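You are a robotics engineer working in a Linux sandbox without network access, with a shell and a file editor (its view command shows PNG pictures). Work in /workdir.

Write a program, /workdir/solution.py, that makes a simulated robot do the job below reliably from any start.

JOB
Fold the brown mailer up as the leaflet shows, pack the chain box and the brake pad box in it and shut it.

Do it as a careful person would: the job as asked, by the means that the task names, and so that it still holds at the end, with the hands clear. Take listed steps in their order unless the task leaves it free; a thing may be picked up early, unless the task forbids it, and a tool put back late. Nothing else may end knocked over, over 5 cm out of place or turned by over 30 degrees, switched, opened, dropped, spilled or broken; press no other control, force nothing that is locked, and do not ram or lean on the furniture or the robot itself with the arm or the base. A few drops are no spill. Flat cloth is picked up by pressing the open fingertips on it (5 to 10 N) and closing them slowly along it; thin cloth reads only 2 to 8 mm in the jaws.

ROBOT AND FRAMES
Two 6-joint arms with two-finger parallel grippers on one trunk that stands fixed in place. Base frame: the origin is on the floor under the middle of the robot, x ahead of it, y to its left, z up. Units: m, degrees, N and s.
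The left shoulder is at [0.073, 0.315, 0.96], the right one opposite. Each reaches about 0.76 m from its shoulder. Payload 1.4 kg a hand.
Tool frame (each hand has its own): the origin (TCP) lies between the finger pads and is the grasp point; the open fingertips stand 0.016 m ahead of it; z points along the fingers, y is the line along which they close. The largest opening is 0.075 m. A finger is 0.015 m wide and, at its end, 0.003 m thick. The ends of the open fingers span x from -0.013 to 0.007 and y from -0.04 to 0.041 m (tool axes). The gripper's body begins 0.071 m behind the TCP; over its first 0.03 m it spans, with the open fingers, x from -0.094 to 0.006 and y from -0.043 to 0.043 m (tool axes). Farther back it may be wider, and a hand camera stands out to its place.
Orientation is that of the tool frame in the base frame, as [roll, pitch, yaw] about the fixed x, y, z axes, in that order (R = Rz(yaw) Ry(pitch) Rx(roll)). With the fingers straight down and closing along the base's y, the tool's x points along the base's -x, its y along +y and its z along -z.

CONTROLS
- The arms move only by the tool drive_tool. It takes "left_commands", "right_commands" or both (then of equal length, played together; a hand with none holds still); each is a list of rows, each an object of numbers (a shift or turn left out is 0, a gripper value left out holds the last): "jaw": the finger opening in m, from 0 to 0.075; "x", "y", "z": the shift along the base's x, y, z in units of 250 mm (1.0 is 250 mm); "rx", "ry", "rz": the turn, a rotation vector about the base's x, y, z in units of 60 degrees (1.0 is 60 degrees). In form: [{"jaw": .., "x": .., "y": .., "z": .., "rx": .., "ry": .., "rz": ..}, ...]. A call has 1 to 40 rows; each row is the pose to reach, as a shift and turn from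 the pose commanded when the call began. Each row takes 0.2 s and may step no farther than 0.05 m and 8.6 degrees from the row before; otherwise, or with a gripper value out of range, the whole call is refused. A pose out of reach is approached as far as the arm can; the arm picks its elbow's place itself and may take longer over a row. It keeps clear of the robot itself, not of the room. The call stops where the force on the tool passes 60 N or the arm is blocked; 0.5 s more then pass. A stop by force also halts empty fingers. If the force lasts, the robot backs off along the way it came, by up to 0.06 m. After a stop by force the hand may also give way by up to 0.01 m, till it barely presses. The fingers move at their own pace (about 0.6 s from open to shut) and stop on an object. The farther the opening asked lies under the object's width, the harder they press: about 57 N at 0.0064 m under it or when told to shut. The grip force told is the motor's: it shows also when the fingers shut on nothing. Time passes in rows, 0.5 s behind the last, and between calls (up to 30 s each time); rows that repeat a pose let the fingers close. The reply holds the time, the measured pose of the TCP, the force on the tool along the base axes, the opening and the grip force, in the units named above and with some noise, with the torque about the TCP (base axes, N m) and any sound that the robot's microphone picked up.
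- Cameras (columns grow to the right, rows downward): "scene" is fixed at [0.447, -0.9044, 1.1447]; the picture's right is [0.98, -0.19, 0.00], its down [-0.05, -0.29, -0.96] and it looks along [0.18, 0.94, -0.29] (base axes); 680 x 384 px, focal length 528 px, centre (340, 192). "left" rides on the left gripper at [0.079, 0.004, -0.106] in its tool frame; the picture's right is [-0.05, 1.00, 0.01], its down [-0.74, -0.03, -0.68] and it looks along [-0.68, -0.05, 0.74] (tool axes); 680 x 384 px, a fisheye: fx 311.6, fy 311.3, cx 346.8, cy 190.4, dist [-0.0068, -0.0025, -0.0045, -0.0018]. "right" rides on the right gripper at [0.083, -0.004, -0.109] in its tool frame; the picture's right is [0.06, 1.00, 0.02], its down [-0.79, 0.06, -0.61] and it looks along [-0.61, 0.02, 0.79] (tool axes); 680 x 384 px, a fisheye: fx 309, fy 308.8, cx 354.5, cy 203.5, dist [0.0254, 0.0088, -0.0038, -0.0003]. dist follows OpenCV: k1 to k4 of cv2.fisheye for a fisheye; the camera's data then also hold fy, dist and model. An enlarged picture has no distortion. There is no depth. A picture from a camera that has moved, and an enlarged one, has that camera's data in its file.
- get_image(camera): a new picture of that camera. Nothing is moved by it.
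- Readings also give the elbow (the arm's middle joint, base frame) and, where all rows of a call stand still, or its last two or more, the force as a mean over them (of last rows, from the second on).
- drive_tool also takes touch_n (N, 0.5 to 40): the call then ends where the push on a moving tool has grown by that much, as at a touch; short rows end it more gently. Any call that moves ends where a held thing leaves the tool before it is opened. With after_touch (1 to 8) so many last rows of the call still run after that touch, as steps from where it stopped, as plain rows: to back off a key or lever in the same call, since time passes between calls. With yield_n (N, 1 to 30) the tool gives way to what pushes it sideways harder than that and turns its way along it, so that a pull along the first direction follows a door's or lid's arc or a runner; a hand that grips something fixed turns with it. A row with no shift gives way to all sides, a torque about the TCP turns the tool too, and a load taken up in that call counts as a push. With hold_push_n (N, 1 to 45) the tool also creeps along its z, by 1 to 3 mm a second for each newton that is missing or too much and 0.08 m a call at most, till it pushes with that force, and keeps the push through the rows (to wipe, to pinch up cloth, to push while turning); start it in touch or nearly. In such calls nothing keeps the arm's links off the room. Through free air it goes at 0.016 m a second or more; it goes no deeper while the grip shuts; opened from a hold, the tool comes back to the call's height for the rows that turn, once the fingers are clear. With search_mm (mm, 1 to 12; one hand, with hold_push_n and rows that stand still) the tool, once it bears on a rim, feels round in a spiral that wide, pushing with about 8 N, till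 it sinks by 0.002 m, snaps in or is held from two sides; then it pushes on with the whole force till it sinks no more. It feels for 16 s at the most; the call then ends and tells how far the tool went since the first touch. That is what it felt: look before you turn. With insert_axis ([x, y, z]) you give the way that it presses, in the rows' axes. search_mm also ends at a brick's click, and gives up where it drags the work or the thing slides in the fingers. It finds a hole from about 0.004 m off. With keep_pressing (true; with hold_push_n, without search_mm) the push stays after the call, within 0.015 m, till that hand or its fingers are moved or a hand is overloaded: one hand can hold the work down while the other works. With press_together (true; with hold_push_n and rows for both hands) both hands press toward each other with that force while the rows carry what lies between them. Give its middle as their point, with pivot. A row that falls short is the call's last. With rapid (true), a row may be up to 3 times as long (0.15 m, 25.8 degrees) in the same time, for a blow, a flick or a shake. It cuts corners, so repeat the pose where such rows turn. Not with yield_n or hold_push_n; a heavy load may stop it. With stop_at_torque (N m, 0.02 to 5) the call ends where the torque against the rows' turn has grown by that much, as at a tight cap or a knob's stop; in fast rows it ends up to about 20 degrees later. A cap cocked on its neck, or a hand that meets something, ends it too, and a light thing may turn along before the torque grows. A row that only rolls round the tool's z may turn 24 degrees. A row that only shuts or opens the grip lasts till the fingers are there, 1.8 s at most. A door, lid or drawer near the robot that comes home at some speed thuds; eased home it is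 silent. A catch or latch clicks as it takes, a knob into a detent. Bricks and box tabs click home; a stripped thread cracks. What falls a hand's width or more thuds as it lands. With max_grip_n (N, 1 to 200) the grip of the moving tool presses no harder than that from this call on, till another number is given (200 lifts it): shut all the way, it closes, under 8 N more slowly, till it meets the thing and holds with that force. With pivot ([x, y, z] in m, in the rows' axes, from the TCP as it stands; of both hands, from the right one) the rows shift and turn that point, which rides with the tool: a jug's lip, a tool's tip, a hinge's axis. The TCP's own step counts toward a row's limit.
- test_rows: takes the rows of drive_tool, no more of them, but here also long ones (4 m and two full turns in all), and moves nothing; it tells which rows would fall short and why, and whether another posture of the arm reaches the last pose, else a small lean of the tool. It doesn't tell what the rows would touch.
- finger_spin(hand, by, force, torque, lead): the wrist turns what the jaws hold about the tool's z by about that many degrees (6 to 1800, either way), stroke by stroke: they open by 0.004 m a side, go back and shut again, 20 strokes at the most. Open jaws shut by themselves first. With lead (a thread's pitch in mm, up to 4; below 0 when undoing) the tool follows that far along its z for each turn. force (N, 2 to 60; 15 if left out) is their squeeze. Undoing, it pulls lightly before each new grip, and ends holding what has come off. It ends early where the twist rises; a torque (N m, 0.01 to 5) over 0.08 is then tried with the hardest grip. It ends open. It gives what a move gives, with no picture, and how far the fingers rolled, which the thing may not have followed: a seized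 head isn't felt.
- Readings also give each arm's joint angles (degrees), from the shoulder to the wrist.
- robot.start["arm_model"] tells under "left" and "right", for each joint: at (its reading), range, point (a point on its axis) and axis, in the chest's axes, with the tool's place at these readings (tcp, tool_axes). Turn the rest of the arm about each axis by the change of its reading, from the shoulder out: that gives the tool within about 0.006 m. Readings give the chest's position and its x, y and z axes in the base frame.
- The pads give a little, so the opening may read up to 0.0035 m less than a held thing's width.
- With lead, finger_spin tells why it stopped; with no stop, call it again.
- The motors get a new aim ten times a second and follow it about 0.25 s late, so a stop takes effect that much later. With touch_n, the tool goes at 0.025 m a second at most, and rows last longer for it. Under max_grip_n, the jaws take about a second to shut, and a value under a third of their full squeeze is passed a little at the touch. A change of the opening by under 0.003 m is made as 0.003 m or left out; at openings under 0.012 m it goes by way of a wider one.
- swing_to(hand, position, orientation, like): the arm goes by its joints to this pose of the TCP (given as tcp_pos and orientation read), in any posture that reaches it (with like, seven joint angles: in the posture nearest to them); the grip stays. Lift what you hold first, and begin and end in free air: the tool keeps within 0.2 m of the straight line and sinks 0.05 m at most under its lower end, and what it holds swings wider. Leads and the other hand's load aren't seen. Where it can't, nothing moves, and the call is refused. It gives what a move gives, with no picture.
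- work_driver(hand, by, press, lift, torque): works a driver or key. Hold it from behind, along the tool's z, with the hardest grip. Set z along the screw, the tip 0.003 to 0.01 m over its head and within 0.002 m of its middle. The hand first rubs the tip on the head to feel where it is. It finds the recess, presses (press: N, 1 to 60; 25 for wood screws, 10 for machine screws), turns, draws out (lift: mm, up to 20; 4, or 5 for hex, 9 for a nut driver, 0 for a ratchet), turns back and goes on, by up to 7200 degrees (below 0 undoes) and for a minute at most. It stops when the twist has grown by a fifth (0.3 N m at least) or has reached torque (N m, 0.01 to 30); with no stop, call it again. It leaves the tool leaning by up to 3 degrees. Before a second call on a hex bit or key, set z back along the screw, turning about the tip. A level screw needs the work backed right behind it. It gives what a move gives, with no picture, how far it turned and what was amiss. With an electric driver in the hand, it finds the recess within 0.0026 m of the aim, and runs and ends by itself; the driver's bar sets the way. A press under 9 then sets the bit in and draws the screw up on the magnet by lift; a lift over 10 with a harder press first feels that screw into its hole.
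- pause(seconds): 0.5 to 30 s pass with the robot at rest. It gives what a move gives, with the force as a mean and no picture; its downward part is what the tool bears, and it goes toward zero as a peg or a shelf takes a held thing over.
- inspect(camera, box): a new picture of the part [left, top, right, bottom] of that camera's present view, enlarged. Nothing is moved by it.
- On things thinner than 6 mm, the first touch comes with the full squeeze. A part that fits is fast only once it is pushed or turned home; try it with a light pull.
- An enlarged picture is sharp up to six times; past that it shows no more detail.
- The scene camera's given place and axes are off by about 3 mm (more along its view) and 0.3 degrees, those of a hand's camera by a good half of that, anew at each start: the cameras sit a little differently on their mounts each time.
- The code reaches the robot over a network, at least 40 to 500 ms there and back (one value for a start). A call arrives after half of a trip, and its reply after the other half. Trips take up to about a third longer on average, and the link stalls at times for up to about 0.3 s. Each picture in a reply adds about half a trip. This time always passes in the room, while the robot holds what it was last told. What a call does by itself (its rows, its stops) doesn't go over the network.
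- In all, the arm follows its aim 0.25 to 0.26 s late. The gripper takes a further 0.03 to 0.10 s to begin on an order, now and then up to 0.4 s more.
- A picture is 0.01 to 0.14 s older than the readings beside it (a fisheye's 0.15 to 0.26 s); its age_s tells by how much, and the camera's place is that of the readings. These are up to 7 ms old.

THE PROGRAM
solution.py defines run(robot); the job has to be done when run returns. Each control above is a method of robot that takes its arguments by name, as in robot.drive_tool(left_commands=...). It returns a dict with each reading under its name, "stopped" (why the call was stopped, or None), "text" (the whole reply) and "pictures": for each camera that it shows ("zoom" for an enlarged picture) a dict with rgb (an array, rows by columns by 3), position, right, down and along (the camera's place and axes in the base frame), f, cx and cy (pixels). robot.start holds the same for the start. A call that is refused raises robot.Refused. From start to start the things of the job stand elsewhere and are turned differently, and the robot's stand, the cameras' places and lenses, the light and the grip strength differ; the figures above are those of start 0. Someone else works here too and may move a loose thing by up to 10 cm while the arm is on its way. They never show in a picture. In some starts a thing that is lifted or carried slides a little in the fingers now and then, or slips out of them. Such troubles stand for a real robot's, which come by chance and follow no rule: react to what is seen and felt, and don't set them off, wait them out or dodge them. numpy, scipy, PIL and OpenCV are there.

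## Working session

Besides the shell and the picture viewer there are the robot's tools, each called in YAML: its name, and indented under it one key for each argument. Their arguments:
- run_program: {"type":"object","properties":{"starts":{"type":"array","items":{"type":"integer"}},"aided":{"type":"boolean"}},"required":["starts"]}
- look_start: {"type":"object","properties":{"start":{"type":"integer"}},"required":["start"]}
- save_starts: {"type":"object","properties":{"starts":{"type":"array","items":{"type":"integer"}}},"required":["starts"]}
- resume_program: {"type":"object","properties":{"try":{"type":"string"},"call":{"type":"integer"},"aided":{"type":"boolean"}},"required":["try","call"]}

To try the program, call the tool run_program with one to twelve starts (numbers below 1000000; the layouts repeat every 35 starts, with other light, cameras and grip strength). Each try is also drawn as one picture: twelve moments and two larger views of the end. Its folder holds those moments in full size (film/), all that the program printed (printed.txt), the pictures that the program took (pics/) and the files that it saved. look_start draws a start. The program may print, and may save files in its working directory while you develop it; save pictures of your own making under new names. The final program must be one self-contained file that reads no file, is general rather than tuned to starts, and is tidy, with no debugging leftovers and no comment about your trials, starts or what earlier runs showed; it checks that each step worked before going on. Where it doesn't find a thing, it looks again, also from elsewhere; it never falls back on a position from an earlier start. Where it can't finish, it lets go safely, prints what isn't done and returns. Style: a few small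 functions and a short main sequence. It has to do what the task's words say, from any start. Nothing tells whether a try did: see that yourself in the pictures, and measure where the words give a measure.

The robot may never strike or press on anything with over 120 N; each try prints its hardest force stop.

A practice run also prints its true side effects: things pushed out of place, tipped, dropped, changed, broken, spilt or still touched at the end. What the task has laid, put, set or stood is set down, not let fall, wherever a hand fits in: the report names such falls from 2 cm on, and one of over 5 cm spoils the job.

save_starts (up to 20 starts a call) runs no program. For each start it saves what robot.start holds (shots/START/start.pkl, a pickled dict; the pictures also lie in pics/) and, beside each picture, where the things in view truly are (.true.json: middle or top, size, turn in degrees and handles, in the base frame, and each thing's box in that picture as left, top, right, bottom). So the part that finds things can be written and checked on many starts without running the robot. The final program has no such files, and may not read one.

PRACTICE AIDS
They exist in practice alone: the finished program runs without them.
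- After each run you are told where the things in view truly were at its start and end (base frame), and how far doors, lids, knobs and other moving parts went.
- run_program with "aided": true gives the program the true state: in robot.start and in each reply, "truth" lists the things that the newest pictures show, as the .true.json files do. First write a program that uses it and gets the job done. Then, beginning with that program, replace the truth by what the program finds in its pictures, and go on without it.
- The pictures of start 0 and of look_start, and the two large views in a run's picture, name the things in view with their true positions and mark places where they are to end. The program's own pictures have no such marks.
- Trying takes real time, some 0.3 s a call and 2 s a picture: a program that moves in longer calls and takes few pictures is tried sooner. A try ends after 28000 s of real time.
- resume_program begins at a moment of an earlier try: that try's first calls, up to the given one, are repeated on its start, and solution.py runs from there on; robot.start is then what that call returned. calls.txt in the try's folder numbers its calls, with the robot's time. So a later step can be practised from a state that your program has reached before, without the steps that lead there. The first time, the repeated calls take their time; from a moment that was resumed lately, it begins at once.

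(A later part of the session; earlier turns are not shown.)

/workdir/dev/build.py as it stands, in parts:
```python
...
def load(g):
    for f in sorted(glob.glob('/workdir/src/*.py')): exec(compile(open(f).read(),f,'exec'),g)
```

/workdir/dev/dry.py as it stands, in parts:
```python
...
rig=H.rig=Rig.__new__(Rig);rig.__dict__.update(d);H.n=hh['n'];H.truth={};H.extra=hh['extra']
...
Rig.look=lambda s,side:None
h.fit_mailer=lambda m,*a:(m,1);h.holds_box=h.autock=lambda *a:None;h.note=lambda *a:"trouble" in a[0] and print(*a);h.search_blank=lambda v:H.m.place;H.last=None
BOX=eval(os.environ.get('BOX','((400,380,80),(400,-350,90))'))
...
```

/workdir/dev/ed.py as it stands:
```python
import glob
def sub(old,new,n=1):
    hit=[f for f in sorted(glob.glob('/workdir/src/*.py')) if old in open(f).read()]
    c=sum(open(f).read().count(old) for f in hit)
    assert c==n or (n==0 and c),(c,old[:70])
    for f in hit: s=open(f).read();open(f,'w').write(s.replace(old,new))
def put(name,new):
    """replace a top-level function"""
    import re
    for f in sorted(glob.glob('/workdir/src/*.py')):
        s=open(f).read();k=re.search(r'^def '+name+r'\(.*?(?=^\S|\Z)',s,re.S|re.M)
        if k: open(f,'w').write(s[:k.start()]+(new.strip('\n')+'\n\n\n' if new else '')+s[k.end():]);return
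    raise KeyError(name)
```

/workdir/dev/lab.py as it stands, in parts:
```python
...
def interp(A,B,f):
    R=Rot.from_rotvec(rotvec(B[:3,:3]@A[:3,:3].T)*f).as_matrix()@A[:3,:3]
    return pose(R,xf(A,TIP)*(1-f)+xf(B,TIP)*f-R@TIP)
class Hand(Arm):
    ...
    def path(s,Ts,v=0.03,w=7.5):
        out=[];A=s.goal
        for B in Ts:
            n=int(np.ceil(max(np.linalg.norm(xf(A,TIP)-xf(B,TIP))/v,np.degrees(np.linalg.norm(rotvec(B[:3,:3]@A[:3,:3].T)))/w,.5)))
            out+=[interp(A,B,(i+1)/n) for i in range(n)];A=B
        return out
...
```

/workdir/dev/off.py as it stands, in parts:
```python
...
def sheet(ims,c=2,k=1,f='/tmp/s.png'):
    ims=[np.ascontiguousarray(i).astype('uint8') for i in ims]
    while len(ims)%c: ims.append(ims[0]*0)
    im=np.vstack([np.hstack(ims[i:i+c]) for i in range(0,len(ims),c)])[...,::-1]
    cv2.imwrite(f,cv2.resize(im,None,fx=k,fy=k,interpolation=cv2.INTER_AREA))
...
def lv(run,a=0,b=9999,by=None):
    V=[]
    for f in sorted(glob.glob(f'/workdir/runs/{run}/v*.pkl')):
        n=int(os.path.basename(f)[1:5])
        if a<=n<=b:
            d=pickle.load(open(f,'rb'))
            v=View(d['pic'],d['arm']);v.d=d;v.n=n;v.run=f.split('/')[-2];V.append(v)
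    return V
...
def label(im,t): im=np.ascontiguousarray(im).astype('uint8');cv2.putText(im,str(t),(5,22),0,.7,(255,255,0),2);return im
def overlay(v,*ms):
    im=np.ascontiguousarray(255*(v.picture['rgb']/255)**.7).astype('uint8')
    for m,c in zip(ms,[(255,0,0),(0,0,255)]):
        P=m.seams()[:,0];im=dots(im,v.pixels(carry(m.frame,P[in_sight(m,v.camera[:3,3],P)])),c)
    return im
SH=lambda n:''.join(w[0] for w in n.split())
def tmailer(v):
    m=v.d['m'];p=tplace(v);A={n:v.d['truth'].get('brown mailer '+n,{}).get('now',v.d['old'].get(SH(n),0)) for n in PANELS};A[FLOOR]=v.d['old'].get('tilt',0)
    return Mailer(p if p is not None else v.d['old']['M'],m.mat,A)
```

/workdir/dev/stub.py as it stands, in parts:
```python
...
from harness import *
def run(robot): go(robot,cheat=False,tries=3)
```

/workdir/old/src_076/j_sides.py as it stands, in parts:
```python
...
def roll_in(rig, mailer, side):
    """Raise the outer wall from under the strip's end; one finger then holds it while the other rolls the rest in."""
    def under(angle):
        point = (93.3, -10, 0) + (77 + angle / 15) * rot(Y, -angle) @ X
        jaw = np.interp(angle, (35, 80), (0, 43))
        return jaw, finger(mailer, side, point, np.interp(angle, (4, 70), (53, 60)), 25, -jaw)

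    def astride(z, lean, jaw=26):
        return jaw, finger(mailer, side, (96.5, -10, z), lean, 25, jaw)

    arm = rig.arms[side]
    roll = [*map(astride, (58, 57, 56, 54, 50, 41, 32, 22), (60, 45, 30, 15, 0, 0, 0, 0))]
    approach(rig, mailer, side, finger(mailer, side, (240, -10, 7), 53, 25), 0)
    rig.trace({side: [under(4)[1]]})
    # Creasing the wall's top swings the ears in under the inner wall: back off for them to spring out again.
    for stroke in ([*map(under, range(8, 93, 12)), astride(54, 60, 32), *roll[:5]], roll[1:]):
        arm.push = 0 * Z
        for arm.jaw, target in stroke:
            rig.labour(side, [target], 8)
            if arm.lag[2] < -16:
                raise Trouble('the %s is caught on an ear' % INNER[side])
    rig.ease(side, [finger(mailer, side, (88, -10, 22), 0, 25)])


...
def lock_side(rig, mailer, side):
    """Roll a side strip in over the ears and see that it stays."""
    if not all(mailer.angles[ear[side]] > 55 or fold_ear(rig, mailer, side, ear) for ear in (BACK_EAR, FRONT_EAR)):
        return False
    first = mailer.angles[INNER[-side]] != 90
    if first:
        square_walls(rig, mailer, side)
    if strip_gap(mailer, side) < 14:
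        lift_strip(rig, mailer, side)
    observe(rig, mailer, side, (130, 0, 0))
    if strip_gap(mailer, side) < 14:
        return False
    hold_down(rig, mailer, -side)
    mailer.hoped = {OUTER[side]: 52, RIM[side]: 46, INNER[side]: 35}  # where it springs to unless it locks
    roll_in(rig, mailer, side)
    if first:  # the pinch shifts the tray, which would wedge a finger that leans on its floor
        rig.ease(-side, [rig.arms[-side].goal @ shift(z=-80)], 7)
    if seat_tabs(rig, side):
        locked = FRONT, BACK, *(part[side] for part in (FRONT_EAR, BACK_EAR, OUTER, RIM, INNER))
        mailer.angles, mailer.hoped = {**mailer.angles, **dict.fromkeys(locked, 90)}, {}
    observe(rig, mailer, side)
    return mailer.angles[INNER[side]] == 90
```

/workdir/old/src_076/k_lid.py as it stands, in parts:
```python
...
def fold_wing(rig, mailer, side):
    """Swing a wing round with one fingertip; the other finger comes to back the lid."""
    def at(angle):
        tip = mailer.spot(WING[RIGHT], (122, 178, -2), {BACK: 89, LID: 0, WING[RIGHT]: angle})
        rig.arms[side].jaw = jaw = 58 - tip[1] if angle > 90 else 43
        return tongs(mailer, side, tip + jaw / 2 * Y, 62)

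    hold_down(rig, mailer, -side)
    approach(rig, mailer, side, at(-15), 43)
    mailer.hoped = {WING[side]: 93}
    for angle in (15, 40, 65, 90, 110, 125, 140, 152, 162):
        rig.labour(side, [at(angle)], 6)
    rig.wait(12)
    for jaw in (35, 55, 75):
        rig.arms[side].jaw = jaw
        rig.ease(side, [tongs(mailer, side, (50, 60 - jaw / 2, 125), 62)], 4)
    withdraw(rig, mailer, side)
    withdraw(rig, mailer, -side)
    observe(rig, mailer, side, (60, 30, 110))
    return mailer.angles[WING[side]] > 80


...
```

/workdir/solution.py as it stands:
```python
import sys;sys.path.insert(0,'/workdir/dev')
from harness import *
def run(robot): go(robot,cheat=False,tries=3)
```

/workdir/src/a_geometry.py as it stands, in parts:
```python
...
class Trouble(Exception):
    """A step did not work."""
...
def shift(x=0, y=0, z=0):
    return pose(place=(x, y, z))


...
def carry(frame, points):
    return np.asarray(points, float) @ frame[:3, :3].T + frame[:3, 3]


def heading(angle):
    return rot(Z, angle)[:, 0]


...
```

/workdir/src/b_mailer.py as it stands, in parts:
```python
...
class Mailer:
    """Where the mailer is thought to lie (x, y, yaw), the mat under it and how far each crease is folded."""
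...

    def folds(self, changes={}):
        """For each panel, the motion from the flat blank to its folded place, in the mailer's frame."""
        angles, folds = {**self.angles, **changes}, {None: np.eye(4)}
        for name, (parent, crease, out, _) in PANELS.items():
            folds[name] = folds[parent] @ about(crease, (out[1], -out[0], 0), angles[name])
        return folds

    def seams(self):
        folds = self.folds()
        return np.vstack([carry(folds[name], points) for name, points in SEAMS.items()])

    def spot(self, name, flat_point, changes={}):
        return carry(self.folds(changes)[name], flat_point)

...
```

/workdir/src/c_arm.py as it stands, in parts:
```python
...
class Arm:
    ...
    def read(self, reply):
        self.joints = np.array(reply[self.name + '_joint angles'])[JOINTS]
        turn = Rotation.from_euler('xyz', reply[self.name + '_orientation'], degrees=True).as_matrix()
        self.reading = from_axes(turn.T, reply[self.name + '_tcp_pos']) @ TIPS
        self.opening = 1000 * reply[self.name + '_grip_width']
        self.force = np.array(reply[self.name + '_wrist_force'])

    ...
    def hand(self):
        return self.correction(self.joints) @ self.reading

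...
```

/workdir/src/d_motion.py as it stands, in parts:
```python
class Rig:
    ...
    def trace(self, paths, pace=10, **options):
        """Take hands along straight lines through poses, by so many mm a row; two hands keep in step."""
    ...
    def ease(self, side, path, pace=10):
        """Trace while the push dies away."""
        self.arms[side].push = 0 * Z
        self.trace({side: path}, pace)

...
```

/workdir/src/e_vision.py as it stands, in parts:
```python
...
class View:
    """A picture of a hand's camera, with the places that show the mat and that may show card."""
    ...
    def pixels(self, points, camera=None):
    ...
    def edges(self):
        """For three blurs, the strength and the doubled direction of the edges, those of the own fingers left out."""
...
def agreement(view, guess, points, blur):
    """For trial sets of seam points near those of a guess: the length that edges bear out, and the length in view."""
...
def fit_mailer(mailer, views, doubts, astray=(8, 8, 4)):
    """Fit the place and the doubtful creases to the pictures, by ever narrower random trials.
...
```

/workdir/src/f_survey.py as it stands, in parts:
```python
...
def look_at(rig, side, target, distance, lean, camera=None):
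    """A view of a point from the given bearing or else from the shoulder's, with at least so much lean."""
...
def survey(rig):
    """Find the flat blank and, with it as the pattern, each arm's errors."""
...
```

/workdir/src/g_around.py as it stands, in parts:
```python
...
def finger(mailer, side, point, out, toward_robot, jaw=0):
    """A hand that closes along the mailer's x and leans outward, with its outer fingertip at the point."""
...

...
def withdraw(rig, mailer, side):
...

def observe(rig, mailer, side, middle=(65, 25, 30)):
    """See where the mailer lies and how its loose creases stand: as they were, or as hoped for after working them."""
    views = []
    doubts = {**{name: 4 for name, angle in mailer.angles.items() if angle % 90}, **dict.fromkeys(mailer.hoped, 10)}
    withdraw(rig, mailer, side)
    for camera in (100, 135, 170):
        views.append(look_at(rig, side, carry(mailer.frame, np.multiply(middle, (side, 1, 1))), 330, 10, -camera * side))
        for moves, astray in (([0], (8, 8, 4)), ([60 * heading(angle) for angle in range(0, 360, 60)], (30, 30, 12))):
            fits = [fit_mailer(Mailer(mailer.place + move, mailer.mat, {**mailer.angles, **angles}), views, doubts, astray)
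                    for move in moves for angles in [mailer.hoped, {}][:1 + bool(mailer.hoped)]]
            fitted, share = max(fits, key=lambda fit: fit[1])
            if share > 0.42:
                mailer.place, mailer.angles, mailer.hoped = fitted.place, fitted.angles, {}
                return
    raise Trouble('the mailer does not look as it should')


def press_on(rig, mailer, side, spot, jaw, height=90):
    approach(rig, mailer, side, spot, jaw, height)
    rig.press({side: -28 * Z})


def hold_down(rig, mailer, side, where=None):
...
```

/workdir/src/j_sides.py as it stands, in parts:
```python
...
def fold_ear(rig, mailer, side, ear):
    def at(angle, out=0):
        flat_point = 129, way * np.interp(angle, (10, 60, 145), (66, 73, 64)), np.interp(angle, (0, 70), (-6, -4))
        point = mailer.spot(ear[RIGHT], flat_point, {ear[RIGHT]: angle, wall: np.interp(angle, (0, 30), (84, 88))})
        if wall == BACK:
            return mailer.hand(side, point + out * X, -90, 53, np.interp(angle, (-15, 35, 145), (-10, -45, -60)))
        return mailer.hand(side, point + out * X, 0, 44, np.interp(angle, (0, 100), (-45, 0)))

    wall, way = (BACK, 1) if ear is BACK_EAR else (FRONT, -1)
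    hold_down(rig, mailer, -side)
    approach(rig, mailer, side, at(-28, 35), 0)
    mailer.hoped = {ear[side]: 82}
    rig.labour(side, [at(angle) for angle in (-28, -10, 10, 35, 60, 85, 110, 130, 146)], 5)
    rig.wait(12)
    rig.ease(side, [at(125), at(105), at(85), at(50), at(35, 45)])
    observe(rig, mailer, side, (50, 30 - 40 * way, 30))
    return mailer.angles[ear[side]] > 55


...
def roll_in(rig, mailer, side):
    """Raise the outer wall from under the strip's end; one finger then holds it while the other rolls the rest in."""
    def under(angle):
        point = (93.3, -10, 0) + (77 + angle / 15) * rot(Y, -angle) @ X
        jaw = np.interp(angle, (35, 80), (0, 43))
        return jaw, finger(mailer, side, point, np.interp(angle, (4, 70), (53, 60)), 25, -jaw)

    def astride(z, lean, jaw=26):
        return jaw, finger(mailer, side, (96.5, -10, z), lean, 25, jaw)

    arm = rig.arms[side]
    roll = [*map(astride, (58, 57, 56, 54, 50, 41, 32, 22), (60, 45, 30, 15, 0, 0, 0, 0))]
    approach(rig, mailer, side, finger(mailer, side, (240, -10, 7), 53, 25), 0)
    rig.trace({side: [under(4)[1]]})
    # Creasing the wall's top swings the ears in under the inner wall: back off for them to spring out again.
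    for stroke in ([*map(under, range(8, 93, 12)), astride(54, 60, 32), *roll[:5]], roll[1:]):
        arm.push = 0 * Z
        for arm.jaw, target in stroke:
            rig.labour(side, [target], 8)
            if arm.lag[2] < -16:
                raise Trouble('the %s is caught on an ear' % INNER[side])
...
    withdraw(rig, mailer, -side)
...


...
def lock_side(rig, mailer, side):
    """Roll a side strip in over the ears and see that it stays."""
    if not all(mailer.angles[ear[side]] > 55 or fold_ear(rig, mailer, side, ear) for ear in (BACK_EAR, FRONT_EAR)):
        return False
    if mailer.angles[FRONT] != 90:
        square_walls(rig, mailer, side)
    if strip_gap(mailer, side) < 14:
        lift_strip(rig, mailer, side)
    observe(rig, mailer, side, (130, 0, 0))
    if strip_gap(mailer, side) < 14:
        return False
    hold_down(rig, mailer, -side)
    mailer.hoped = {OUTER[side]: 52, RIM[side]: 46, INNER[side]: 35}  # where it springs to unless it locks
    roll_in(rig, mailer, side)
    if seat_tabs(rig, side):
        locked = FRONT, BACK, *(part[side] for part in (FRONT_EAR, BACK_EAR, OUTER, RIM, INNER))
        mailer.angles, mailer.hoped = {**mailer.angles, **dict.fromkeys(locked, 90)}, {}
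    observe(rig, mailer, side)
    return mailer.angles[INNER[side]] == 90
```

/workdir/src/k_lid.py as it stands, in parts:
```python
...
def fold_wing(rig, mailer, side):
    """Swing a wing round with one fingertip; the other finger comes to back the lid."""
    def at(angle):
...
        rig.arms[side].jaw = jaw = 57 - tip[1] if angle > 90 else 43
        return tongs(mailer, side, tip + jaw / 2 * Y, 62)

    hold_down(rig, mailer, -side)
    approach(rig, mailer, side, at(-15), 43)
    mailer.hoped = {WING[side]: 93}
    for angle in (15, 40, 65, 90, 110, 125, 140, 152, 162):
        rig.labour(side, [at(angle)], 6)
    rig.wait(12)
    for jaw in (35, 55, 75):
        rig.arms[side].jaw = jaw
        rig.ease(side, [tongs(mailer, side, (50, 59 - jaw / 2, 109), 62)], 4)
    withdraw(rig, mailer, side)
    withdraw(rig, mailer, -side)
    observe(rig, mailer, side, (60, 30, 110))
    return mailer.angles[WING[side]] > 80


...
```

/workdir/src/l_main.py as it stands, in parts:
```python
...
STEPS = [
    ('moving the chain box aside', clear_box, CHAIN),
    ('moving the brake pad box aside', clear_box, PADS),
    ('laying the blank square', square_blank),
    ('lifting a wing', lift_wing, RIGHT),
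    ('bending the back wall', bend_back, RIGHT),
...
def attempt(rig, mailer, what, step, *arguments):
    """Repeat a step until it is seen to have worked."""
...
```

View /workdir/runs/076_start7/film.png

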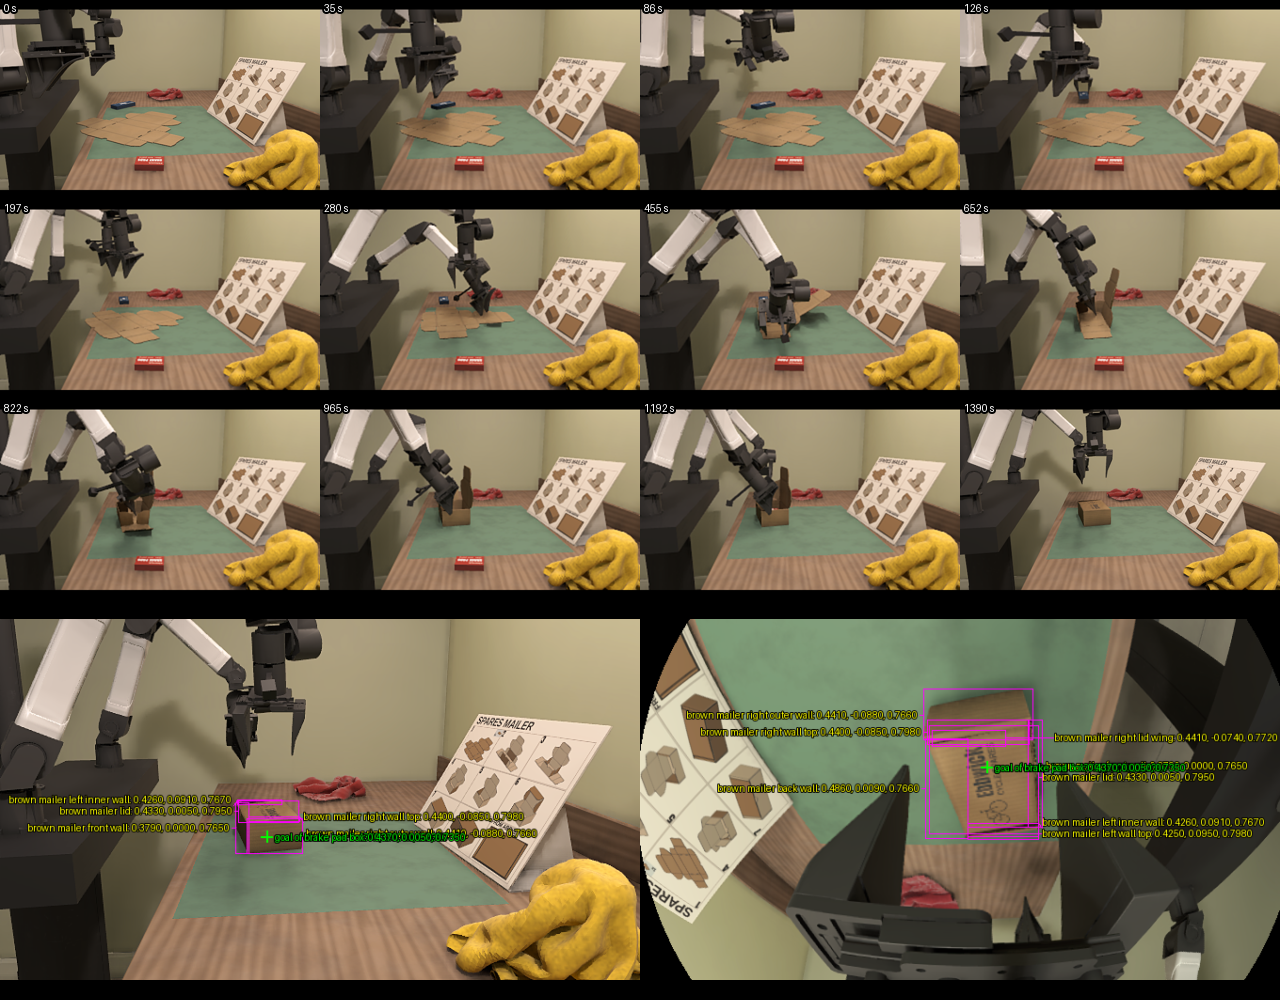

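```bash
cd /workdir/dev && python - <<'E'
from ed import *
sub('''    if first:  # the pinch shifts the tray, which would wedge a finger that leans on its floor
        rig.ease(-side, [rig.arms[-side].goal @ shift(z=-80)], 7)
''','')
sub('''    first = mailer.angles[INNER[-side]] != 90
    if first:
''','''    if mailer.angles[FRONT] != 90:
''')
sub('''    rig.ease(side, [finger(mailer, side, (88, -10, 22), 0, 25)])
''','''    rig.ease(side, [finger(mailer, side, (87, -10, 22), 9, 25)])
    withdraw(rig, mailer, -side)
    rig.trace({side: [finger(mailer, side, (89, -10, 22), 0, 25)]})
''')
sub("tip = mailer.spot(WING[RIGHT], (122, 178, -2), {BACK: 89, LID: 0, WING[RIGHT]: angle})",
    "tip = mailer.spot(WING[RIGHT], (124, 162, -2), {LID: np.interp(angle, (0, 20, 90), (0, 9, 0)), WING[RIGHT]: angle})")
sub("(50, 60 - jaw / 2, 125)","(50, 59 - jaw / 2, 109)")
sub("jaw = 58 - tip[1] if angle > 90 else 43","jaw = 57 - tip[1] if angle > 90 else 43")
E
THR=5 python dry.py 076_start0/354; cat fit.py off.py
```

```text
reached S19 @617
lock_side:125 l arms-9
lock_side:129 r row:fing-8 tf:j5-7
lock_side:125 r row:fing-7
lock_side:129 l low:fing-8
fold_wing:14 l lw:body-11
fold_wing:18 l lw:body-11
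fold_wing:19 l lw:body-9
fold_wing:20 r row:fing-7
fold_wing:14 r rw:body-11
fold_wing:18 r rw:body-11
fold_wing:19 r rw:body-9
fold_wing:20 l low:fing-7
fold_flap:34 r rw:body-12
fold_flap:36 r rw:body-9
shut_lid:61 r tf:body-16
shut_lid:71 l l:fing-15 tf:fing-15
calls 617
from off import *
np.set_printoptions(precision=1)
def one(v):
    m=v.d['m'];ex=v.d['ask'][1];T=tmailer(v)
    doubts = {**{name: 4 for name, angle in m.angles.items() if angle % 90}, **dict.fromkeys(ex, 15)}
    fits=[fit_mailer(Mailer(m.place,m.mat,{**m.angles,**a}),[v],doubts) for a in ([ex,{}] if ex else [{}])]
    f,sc=max(fits,key=lambda f:f[1])
    return f,T,[round(100*x[1]) for x in fits],doubts
if __name__=='__main__':
  E=[];thr=float(os.environ.get('THR',0))
  for r in sys.argv[1:]:
    for v in lv(r,100):
        if not v.d['ask'] or v.n-v.d['ask'][0]>8: continue
        t=time.time();f,T,sc,d=one(v);e=f.place-T.place;E.append(e);ea={n:f.angles[n]-T.angles[n] for n in d}
        if max(abs(e).max(),max([0]+[abs(x)/2.5 for x in ea.values()]))>thr: print(v.run[-3:],v.n,e,sc,*[f'{SH(n)}{x:+.0f}' for n,x in ea.items() if abs(x)>2.5])
  print(len(E),np.mean(E,0),np.std(E,0),round(time.time()-t,1))
import sys,pickle,time,glob,os;sys.path.insert(0,'/workdir/dev');import build;build.load(globals())
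np.set_printoptions(precision=2,suppress=True,linewidth=220)
def load_views(run,arms=None,pat='v*'):
    st=int(run.split('start')[1])
    if arms is None:
        s=pickle.load(open(f'/workdir/shots/{st%35}/start.pkl','rb'));arms={k:Arm(s,k) for k in (LEFT,RIGHT)}
    V=[]
    for f in sorted(glob.glob(f'/workdir/runs/{run}/{pat}.pkl')):
        d=pickle.load(open(f,'rb'));a=arms[d['side']];p=d['pic'];a.joints=d['hands'][d['side']][2]
        a.reading=d.get('reading',from_axes([p['right'],p['down'],p['along']],p['position'])@inv(a.mount))
        v=View(p,a);v.d=d;v.n=int(os.path.basename(f)[1:5]);V.append(v)
    return arms,V
def sheet(ims,c=2,k=1,f='/tmp/s.png'):
    ims=[np.ascontiguousarray(i).astype('uint8') for i in ims]
    while len(ims)%c: ims.append(ims[0]*0)
    im=np.vstack([np.hstack(ims[i:i+c]) for i in range(0,len(ims),c)])[...,::-1]
    cv2.imwrite(f,cv2.resize(im,None,fx=k,fy=k,interpolation=cv2.INTER_AREA))
def dots(im,u,col=(255,0,0),r=1):
    im=np.ascontiguousarray(im).copy()
    for p in u:
        if abs(p).max()<3000: cv2.circle(im,tuple(np.round(p).astype(int).tolist()),r,col,-1)
    return im
import json
def truth(s):
    T={}
    for f in glob.glob(f'/workdir/shots/{s}/pics/*.true.json'):
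        d=json.load(open(f))
        for t in (d if isinstance(d,list) else d.get('things',d)): T[t['name']]=t
    return T
def lv(run,a=0,b=9999,by=None):
    V=[]
    for f in sorted(glob.glob(f'/workdir/runs/{run}/v*.pkl')):
        n=int(os.path.basename(f)[1:5])
        if a<=n<=b:
            d=pickle.load(open(f,'rb'))
            v=View(d['pic'],d['arm']);v.d=d;v.n=n;v.run=f.split('/')[-2];V.append(v)
    return V
def tplace(v,name='brown mailer'):
    t=v.d['truth'].get(name)
    if t: T=v.d['G']@lying(*1000*np.array(t['centre'][:2]),t['yaw']);return np.r_[T[:2,3],bearing(T[:,0])]
def label(im,t): im=np.ascontiguousarray(im).astype('uint8');cv2.putText(im,str(t),(5,22),0,.7,(255,255,0),2);return im
def overlay(v,*ms):
    im=np.ascontiguousarray(255*(v.picture['rgb']/255)**.7).astype('uint8')
    for m,c in zip(ms,[(255,0,0),(0,0,255)]):
        P=m.seams()[:,0];im=dots(im,v.pixels(carry(m.frame,P[in_sight(m,v.camera[:3,3],P)])),c)
    return im
SH=lambda n:''.join(w[0] for w in n.split())
def tmailer(v):
    m=v.d['m'];p=tplace(v);A={n:v.d['truth'].get('brown mailer '+n,{}).get('now',v.d['old'].get(SH(n),0)) for n in PANELS};A[FLOOR]=v.d['old'].get('tilt',0)
    return Mailer(p if p is not None else v.d['old']['M'],m.mat,A)
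```

```bash
cd /workdir/dev && python - <<'E'
from ed import *
sub("(87, -10, 22), 9, 25)","(85, -10, 22), 13, 25)")
from off import *
ims=[]
for r,a,b in (('076_start10',389,391),('076_start10',441,443),('076_start31',564,566),('076_start24',258,260)):
    v=lv(r,a,b)[0];T=tmailer(v)
    u=v.pixels(carry(T.frame,T.seams()[:,0]));c=np.clip((u.min(0)+u.max(0))/2,(200,150),(480,234)).astype(int)
    crop=lambda im:im[c[1]-150:c[1]+150,c[0]-200:c[0]+200]
    e=np.clip(norm(v.edges[1],axis=2)*200,0,255)
    ims+=[label(crop(overlay(v)),f'{r[-2:]} {v.n}'),crop(overlay(v,T)),crop(np.dstack([e]*3))]
sheet(ims,3,1.1)
E
```

```text
(no output)
```

View /tmp/s.png

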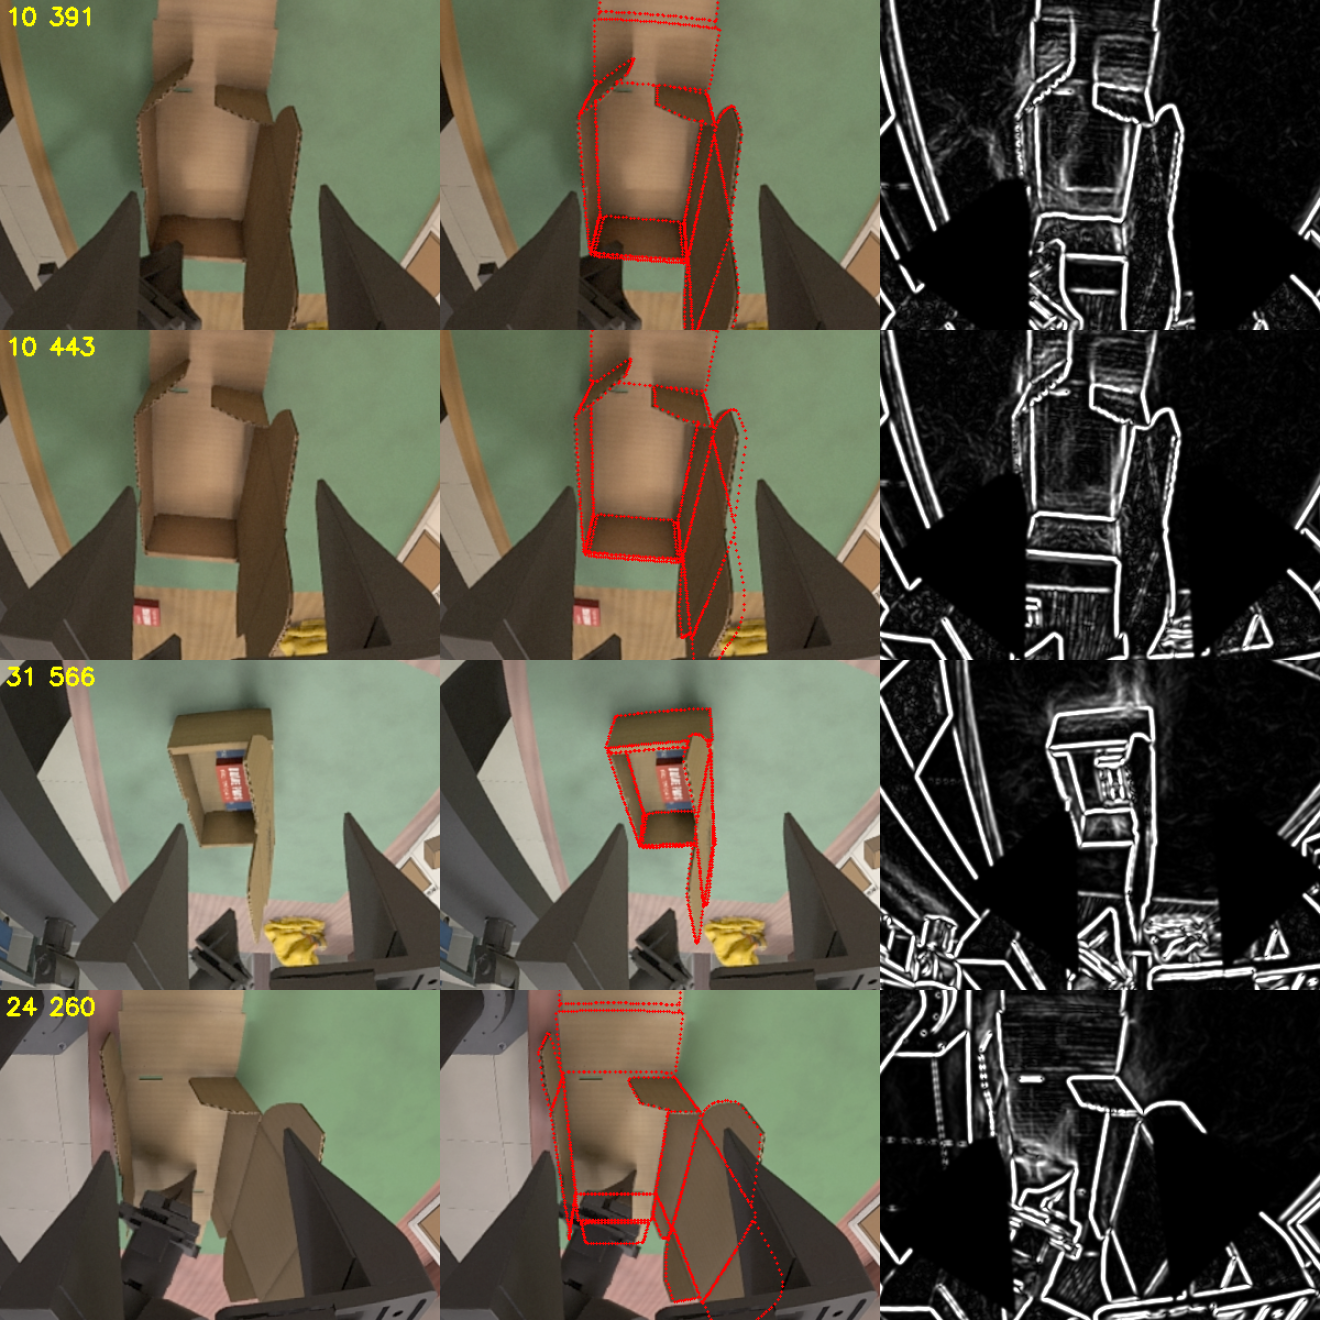

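```bash
cd /workdir/dev && cat > scan.py <<'E'
from off import *
from multiprocessing import Pool
cv2.setNumThreads(1)
def parts(m,views,ch,blur=2):
    g=Mailer(m.place,m.mat,{**m.angles,**ch});P=np.float32(carry(g.frame,g.seams()[None,:,0]))
    return sum(agreement(v,g,P,blur)[:,0] for v in views)
def job(f):
    d=pickle.load(open(f,'rb'));n=int(os.path.basename(f)[1:5])
    if not d['ask'] or n-d['ask'][0]>9 or d['step']<3: return
    v=View(d['pic'],d['arm']);v.d=d;m=d['m'];ex=d['ask'][1];T=tmailer(v)
    doubts={**{k:2 for k,a in m.angles.items() if a%90},**dict.fromkeys(ex,10)}
    fits=[fit_mailer(Mailer(m.place,m.mat,{**m.angles,**a}),[v],doubts) for a in ([ex,{}] if ex else [{}])]
    g,sh=max(fits,key=lambda f:f[1]);t=time.time();A=np.arange(-12,110,4)
    S={k:np.array([parts(g,[v],{k:a}) for a in A]) for k,a in g.angles.items() if a!=90 and k!=FLOOR}
    return dict(run=f.split('/')[-2],n=n,side=v.arm.side,g=g,T=T,sh=sh,S=S,base=parts(g,[v],{}),t=time.time()-t,fresh={k for k in PANELS if 'brown mailer '+k in d['truth']},fits=[(x,s,parts(x,[v],{})) for x,s in fits],ex=ex)
if __name__=='__main__':
    F=sorted(glob.glob('/workdir/runs/076*/v*.pkl'))+[f for f in sorted(glob.glob('/workdir/runs/075*/v*.pkl')) if int(f[-8:-4])>330]
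    R=[r for r in Pool(2).map(job,F,4) if r];pickle.dump(R,open('/tmp/scan.pkl','wb'));print(len(R),np.mean([r['t'] for r in R]))
E
time OMP_NUM_THREADS=1 OPENBLAS_NUM_THREADS=1 python scan.py
cat > scan2.py <<'E'
from off import *
R=pickle.load(open('/tmp/scan.pkl','rb'));A=np.arange(-12,110,4)
for c in (0,.15,.25,.35):
    good=[];bad=[];miss=0
    for r in R:
        for k,S in r['S'].items():
            gain=(S-r['base'])@(1,-c);i=gain.argmax();a,t=r['g'].angles[k],r['T'].angles[k]
            if t>120: continue
            fam=lambda m:m.angles[RIM[s]]+m.angles[INNER[s]]+m.angles[OUTER[s]]
            for s in(-1,1):
                if k in(RIM[s],INNER[s]): t=a+fam(r['T'])-fam(r['g'])
            if abs(A[i]-a)>10:
                (good if abs(A[i]-t)<abs(a-t) else bad).append((round(gain[i],1),r['run'][2]+r['run'][9:],r['n'],r['side'],SH(k),round(a),int(A[i]),round(t)))
            elif abs(a-t)>15: miss+=1
    print(c,'miss',miss,[(th,sum(g[0]>th for g in good),sum(g[0]>th for g in bad)) for th in(2,3,4,5,6,8,10)])
    if c==float(sys.argv[1]):
        print('bad',*[' '.join(map(str,b))+';' for b in sorted(bad)[::-1][:25]]);print('good',*[' '.join(map(str,b))+';' for b in sorted(good)[::-3]])
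E
python scan2.py .25
```

```text
243 1.124930758535126
0 miss 27 [(2, np.int64(109), np.int64(217)), (3, np.int64(100), np.int64(173)), (4, np.int64(91), np.int64(138)), (5, np.int64(80), np.int64(103)), (6, np.int64(75), np.int64(81)), (8, np.int64(54), np.int64(51)), (10, np.int64(48), np.int64(30))]
0.15 miss 25 [(2, np.int64(109), np.int64(224)), (3, np.int64(105), np.int64(177)), (4, np.int64(90), np.int64(144)), (5, np.int64(88), np.int64(114)), (6, np.int64(78), np.int64(88)), (8, np.int64(57), np.int64(52)), (10, np.int64(50), np.int64(36))]
0.25 miss 24 [(2, np.int64(109), np.int64(247)), (3, np.int64(105), np.int64(196)), (4, np.int64(96), np.int64(157)), (5, np.int64(89), np.int64(127)), (6, np.int64(83), np.int64(103)), (8, np.int64(61), np.int64(69)), (10, np.int64(49), np.int64(42))]
bad 45.2 531 520 1 l 0 76 -1; 42.7 531 509 1 l 0 76 -1; 34.1 531 523 1 l 0 40 -1; 24.0 60 448 -1 tf 0 108 0; 23.7 57 364 -1 tf 0 100 -2; 21.8 531 393 -1 tf 0 108 -1; 20.1 631 566 -1 tf 0 24 0; 19.7 631 569 -1 tf 0 28 0; 19.3 50 361 -1 tf 0 108 -2; 18.4 57 430 1 tf 0 72 -1; 17.9 624 349 1 tf 0 76 1; 17.9 57 339 -1 tf 0 108 -2; 17.7 624 260 -1 fw 74 100 86; 16.9 67 369 1 tf 0 80 -2; 16.9 610 209 -1 fw 87 104 86; 16.1 531 368 -1 tf 0 108 -1; 15.3 610 228 -1 fw 86 104 86; 15.3 60 193 1 low 0 -12 0; 15.1 510 493 1 riw 57 108 -25; 14.8 67 433 -1 tf 0 84 0; 14.3 624 459 -1 low 11 24 0; 14.1 613 394 -1 tf 0 60 -1; 13.8 510 499 1 tf 0 -12 -1; 13.6 610 342 1 tf 0 76 1; 12.9 631 582 -1 tf 0 20 0;
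good 35.5 631 579 -1 l 0 12 8; 31.4 631 618 -1 l 0 12 8; 30.4 531 506 1 rwt 47 8 6; 26.4 510 499 1 riw 59 4 -23; 22.0 57 557 1 rw 25 92 88; 20.0 510 496 1 riw 58 -12 -26; 17.9 610 505 -1 lfe 81 48 48; 16.7 510 499 1 rw 15 76 76; 15.3 610 465 -1 lfe 83 48 48; 14.4 624 507 -1 liw -10 28 41; 13.6 610 391 -1 lfe 85 48 48; 13.2 624 216 -1 lfe 0 -12 -10; 12.8 610 512 -1 lfe 82 48 48; 12.4 624 403 -1 lfe 77 60 60; 11.6 531 509 1 rw 11 80 78; 10.7 610 450 -1 lfe 83 48 48; 10.1 610 512 -1 liw 10 48 46; 9.7 624 507 -1 lwt 9 40 60; 9.0 610 549 -1 liw 1 44 41; 8.4 624 395 1 lfe 80 56 60; 8.2 57 514 1 rwt 42 24 26; 7.5 531 517 1 riw 59 20 19; 7.4 531 506 1 rw 12 100 78; 7.1 631 569 -1 lw 88 48 11; 6.8 631 618 -1 lw 78 44 11; 6.6 513 357 -1 lwt 58 -4 -16; 6.4 513 350 -1 liw 69 0 -3; 6.1 624 285 1 fw 64 96 81; 6.0 610 278 1 rfe 0 -12 -10; 5.6 624 302 1 fw 61 80 81; 4.7 624 466 -1 liw 5 44 44; 4.4 57 506 1 riw 57 40 43; 3.9 531 509 1 riw 50 28 16; 3.6 631 413 1 lfe 84 72 69; 3.4 624 466 -1 lwt 12 48 51; 3.0 513 401 -1 rfe 94 80 84; 2.2 631 582 -1 lw 79 32 11; 1.8 624 456 -1 lwt 13 48 53; 1.0 510 475 1 rw 14 68 76; 0.4 624 553 -1 lwt -6 56 66; 0.0 624 243 -1 rfe 0 -12 -10; 0.0 610 270 -1 rfe 0 -12 -10;
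0.35 miss 27 [(2, np.int64(106), np.int64(290)), (3, np.int64(103), np.int64(225)), (4, np.int64(96), np.int64(190)), (5, np.int64(91), np.int64(156)), (6, np.int64(82), np.int64(132)), (8, np.int64(65), np.int64(96)), (10, np.int64(47), np.int64(62))]
real	3m36.167s
user	7m1.652s
sys	0m5.384s
```

```bash
cd /workdir/dev && python - <<'E'
from off import *
R=pickle.load(open('/tmp/scan.pkl','rb'));A=np.arange(-12,110,4)
from collections import defaultdict
D=defaultdict(list)
for r in R:
    if r['ex']:
        (a,sa,pa),(b,sb,pb)=r['fits'];err=lambda m:sum(abs(m.angles[k]-min(r['T'].angles[k],100)) for k in r['ex'])
        if abs(err(a)-err(b))>8: D['+'.join(SH(k).lstrip('lr') or 'l' for k in r['ex'])].append(f"{'' if err(a)<err(b) else '*'}{100*sa:.0f}/{100*sb:.0f}:{(pa-pb)@(1,-.15):.0f}")
for k,v in D.items(): print(k,*v[:14])
for P in (FRONT_EAR,BACK_EAR,WING):
    good=[];bad=[]
    for r in R:
        k=P[r['side']]
        if k in r['S']:
            gain=(r['S'][k]-r['base'])@(1,-.1);i=gain.argmax();a,t=r['g'].angles[k],r['T'].angles[k]
            if abs(A[i]-a)>15 or abs(a-t)>15: (good if abs(A[i]-t)<12 else bad).append((round(gain[i]),round(a),int(A[i]),round(t)))
    print(SH(k),'good',sorted(good)[::-2],'bad',sorted(bad)[::-1][:10])
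print(np.percentile([r['sh'] for r in R if r['run'] in('076_start0','076_start7','076_start13')],(0,5,25,50,75)))
E
```

```text
fw 58/52:20 53/41:51 55/35:71 60/52:25 62/45:61 56/32:81
be 70/58:29 62/55:24 64/55:25 58/50:22 65/54:21 57/47:27 65/54:30 56/49:20 60/49:29 54/48:22 67/53:34 61/54:24
fe 88/81:20 77/73:11 87/74:28 70/61:24 81/71:24 72/61:26 72/71:9 60/57:13 77/61:35 73/61:23 80/68:29 68/60:23 92/84:16 78/62:32
fw+bw+w+ow+wt+iw 70/57:23 66/63:3 68/66:0 70/67:0 62/59:4
w 100/85:17 92/82:15 96/79:21 103/87:22 *29/32:-9 *39/36:-2 *68/66:1 105/98:16 99/80:24
l+tf 102/82:31 98/80:4 109/89:31 93/38:68 107/86:28 99/53:54
ow+wt+iw 63/63:-1 *48/64:-55 68/47:36 *50/67:-64 *51/67:-63 62/62:0 *42/65:-52 *52/62:-44 81/70:15 73/63:18 69/33:76 *10/-24:102 75/33:106 *68/73:-8
f 70/2:197 65/-0:173
bw+w 68/23:95
lfe good [(18, 81, 48, 48), (15, 83, 48, 48), (15, 79, 60, 60), (14, 81, 48, 48), (13, 82, 48, 48), (11, 83, 48, 48)] bad [(5, 90, -12, 85), (5, 88, 8, 88), (4, 85, 8, 88), (2, 90, -12, 85), (1, 91, 56, 87), (1, 90, 108, 89), (1, 90, 60, 86), (1, 89, 56, 89), (0, 90, 108, 85), (0, 89, 104, 85)]
lbe good [] bad [(1, 87, 60, 84), (1, 87, 28, 84), (1, 87, -4, 84), (1, 86, 24, 85), (1, 85, 40, 85), (0, 87, 108, 85), (0, 86, 64, 85), (0, 84, 56, 90)]
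lw good [(26, 15, 84, 76), (18, 26, 96, 88), (12, 17, 96, 84), (11, 23, 108, 101), (8, 78, 20, 11), (5, 16, 80, 76), (0, 14, 68, 76)] bad [(23, 11, 92, 78), (13, 20, 100, 84), (11, 80, -12, 11), (10, 79, 44, 11), (8, 88, 48, 11), (8, 78, 44, 11), (8, 78, -12, 11), (7, 78, -12, 11), (6, 78, 48, 11), (5, 79, 48, 11)]
[0.37 0.53 0.61 0.69 0.79]
```

```bash
cd /workdir/dev && python - <<'E'
from ed import *
f='/workdir/src/e_vision.py';s=open(f).read()
s+='''def scan_crease(mailer, views, name):
    """A crease's angle, tried over its whole range: it stays as it is unless the pictures clearly show another."""
    def merit(angle):
        guess = Mailer(mailer.place, mailer.mat, {**mailer.angles, name: angle})
        points = carry(guess.frame, guess.seams()[None, :, 0])
        return sum(agreement(view, guess, points, 2)[:, 0] @ (1, -0.1) for view in views)

    best = max(range(-11, 110, 4), key=merit)
    return best if merit(best) > merit(mailer.angles[name]) + 7 else mailer.angles[name]


'''
open(f,'w').write(s)
put('observe','''
def observe(rig, mailer, side, middle=(65, 25, 30)):
    """See where the mailer lies and how its creases stand: as they were, or as hoped for after working them."""
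    views = []
    doubts = {**{name: 3 for name, angle in mailer.angles.items() if angle % 90}, **dict.fromkeys(mailer.hoped, 10)}
    near, far = ([0], (8, 8, 4)), ([60 * heading(angle) for angle in range(0, 360, 60)], (30, 30, 12))
    withdraw(rig, mailer, side)
    for camera, enough in ((100, 0.42), (135, 0.38), (170, 0.3)):
        views.append(look_at(rig, side, mailer.hand(side, middle, 0)[:3, 3], 330, 10, -camera * side))
        for moves, astray in (near, far):
            guesses = [Mailer(mailer.place + move, mailer.mat, {**mailer.angles, **angles})
                       for move in moves for angles in ([mailer.hoped, {}] if mailer.hoped else [{}])]
            fitted, share = max((fit_mailer(guess, views, doubts, astray) for guess in guesses), key=lambda fit: fit[1])
            if share > enough:
                mailer.angles.update({name: fitted.angles[name] for name in mailer.hoped})
                for name in (FRONT_EAR[side], BACK_EAR[side], WING[side]):
                    if mailer.angles[BACK] > 70 and mailer.angles[name] != 90:
                        mailer.angles[name] += scan_crease(fitted, views, name) - fitted.angles[name]
                mailer.place, mailer.hoped = fitted.place, {}
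                return
    raise Trouble('the mailer does not look as it should')
''')
sub('''    mailer.hoped = {ear[side]: 82}
''','''    mailer.angles[wall], mailer.hoped = 78, {ear[side]: 82}  # the wall gives a little
''')
sub("return mailer.angles[ear[side]] > 55","return mailer.angles[ear[side]] > 68")
sub("mailer.angles[ear[side]] > 55 or","mailer.angles[ear[side]] > 68 or")
sub("mailer.hoped = {WING[side]: 93}","mailer.hoped = {WING[side]: 93, LID: 0}")
open('/workdir/src/l_main.py','a').write('''

def run(robot):
    rig, steps = Rig(robot), list(STEPS)
    try:
        mailer = survey(rig)[0]
        while steps:
            attempt(rig, mailer, *steps[0])
            del steps[0]
    except (Trouble, robot.Refused) as trouble:
        print('Stopped: %s. Not done: %s.' % (trouble, ', '.join(step[0] for step in steps)))
''')
E
tail -22 ../src/l_main.py | head -12; sed -i 's/^h.fit_mailer=lambda m,\*a:(m,1);/h.scan_crease=lambda m,v,n:m.angles[n];&/' dry.py; THR=8 python dry.py 076_start0/208; cp -r ../src ../old/src_077
```

```text
            if mailer.hoped or again and any(mailer.angles.values()):
                observe(rig, mailer, LEFT if 'left' in what else RIGHT)
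            if mailer.angles[BACK] > 70 and (abs(way_home(mailer)) > (25, 35, 12)).any():
                square_tray(rig, mailer)
            if step(rig, mailer, *arguments):
                return
            reason = 'it did not come out right'
        except (Trouble, rig.robot.Refused) as trouble:
            reason = trouble
            let_go(rig, mailer)
    raise Trouble('%s failed: %s' % (what, reason))

reached S19 @601
bend_back:31 r rw:fing-11
bend_back:38 r rw:body-17
raise_front:68 l fl:fing-10
fold_wing:14 l lw:body-11
fold_wing:18 l lw:body-11
fold_wing:19 l lw:body-9
fold_wing:14 r rw:body-11
fold_wing:18 r rw:body-11
fold_wing:19 r rw:body-9
fold_flap:34 r rw:body-12
fold_flap:36 r rw:body-9
shut_lid:61 r tf:body-16
shut_lid:71 l l:fing-15 tf:fing-15
calls 601
```

```bash
cd /workdir/dev && python - <<'E'
from ed import *
sub('''    mailer.angles[wall], mailer.hoped = 78, {ear[side]: 82}  # the wall gives a little
''','''    mailer.hoped = {ear[side]: 82}
    if not mailer.locked(wall):
        mailer.angles[wall] = 78  # it gives way a little
''')
sub('''    def folds(self, changes={}):''','''    def locked(self, name):
        return self.angles[name] == 90

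    def folds(self, changes={}):''')
sub("mailer.angles[name] != 90","not mailer.locked(name)")
sub("mailer.angles[FRONT] != 90","not mailer.locked(FRONT)")
sub("mailer.angles[INNER[side]] == 90","mailer.locked(INNER[side])",2)
E
THR=18 python dry.py 076_start0/208;rm -r ../old/src_077; cp -r ../src ../old/src_077
```

```text
reached S19 @601
calls 601
```

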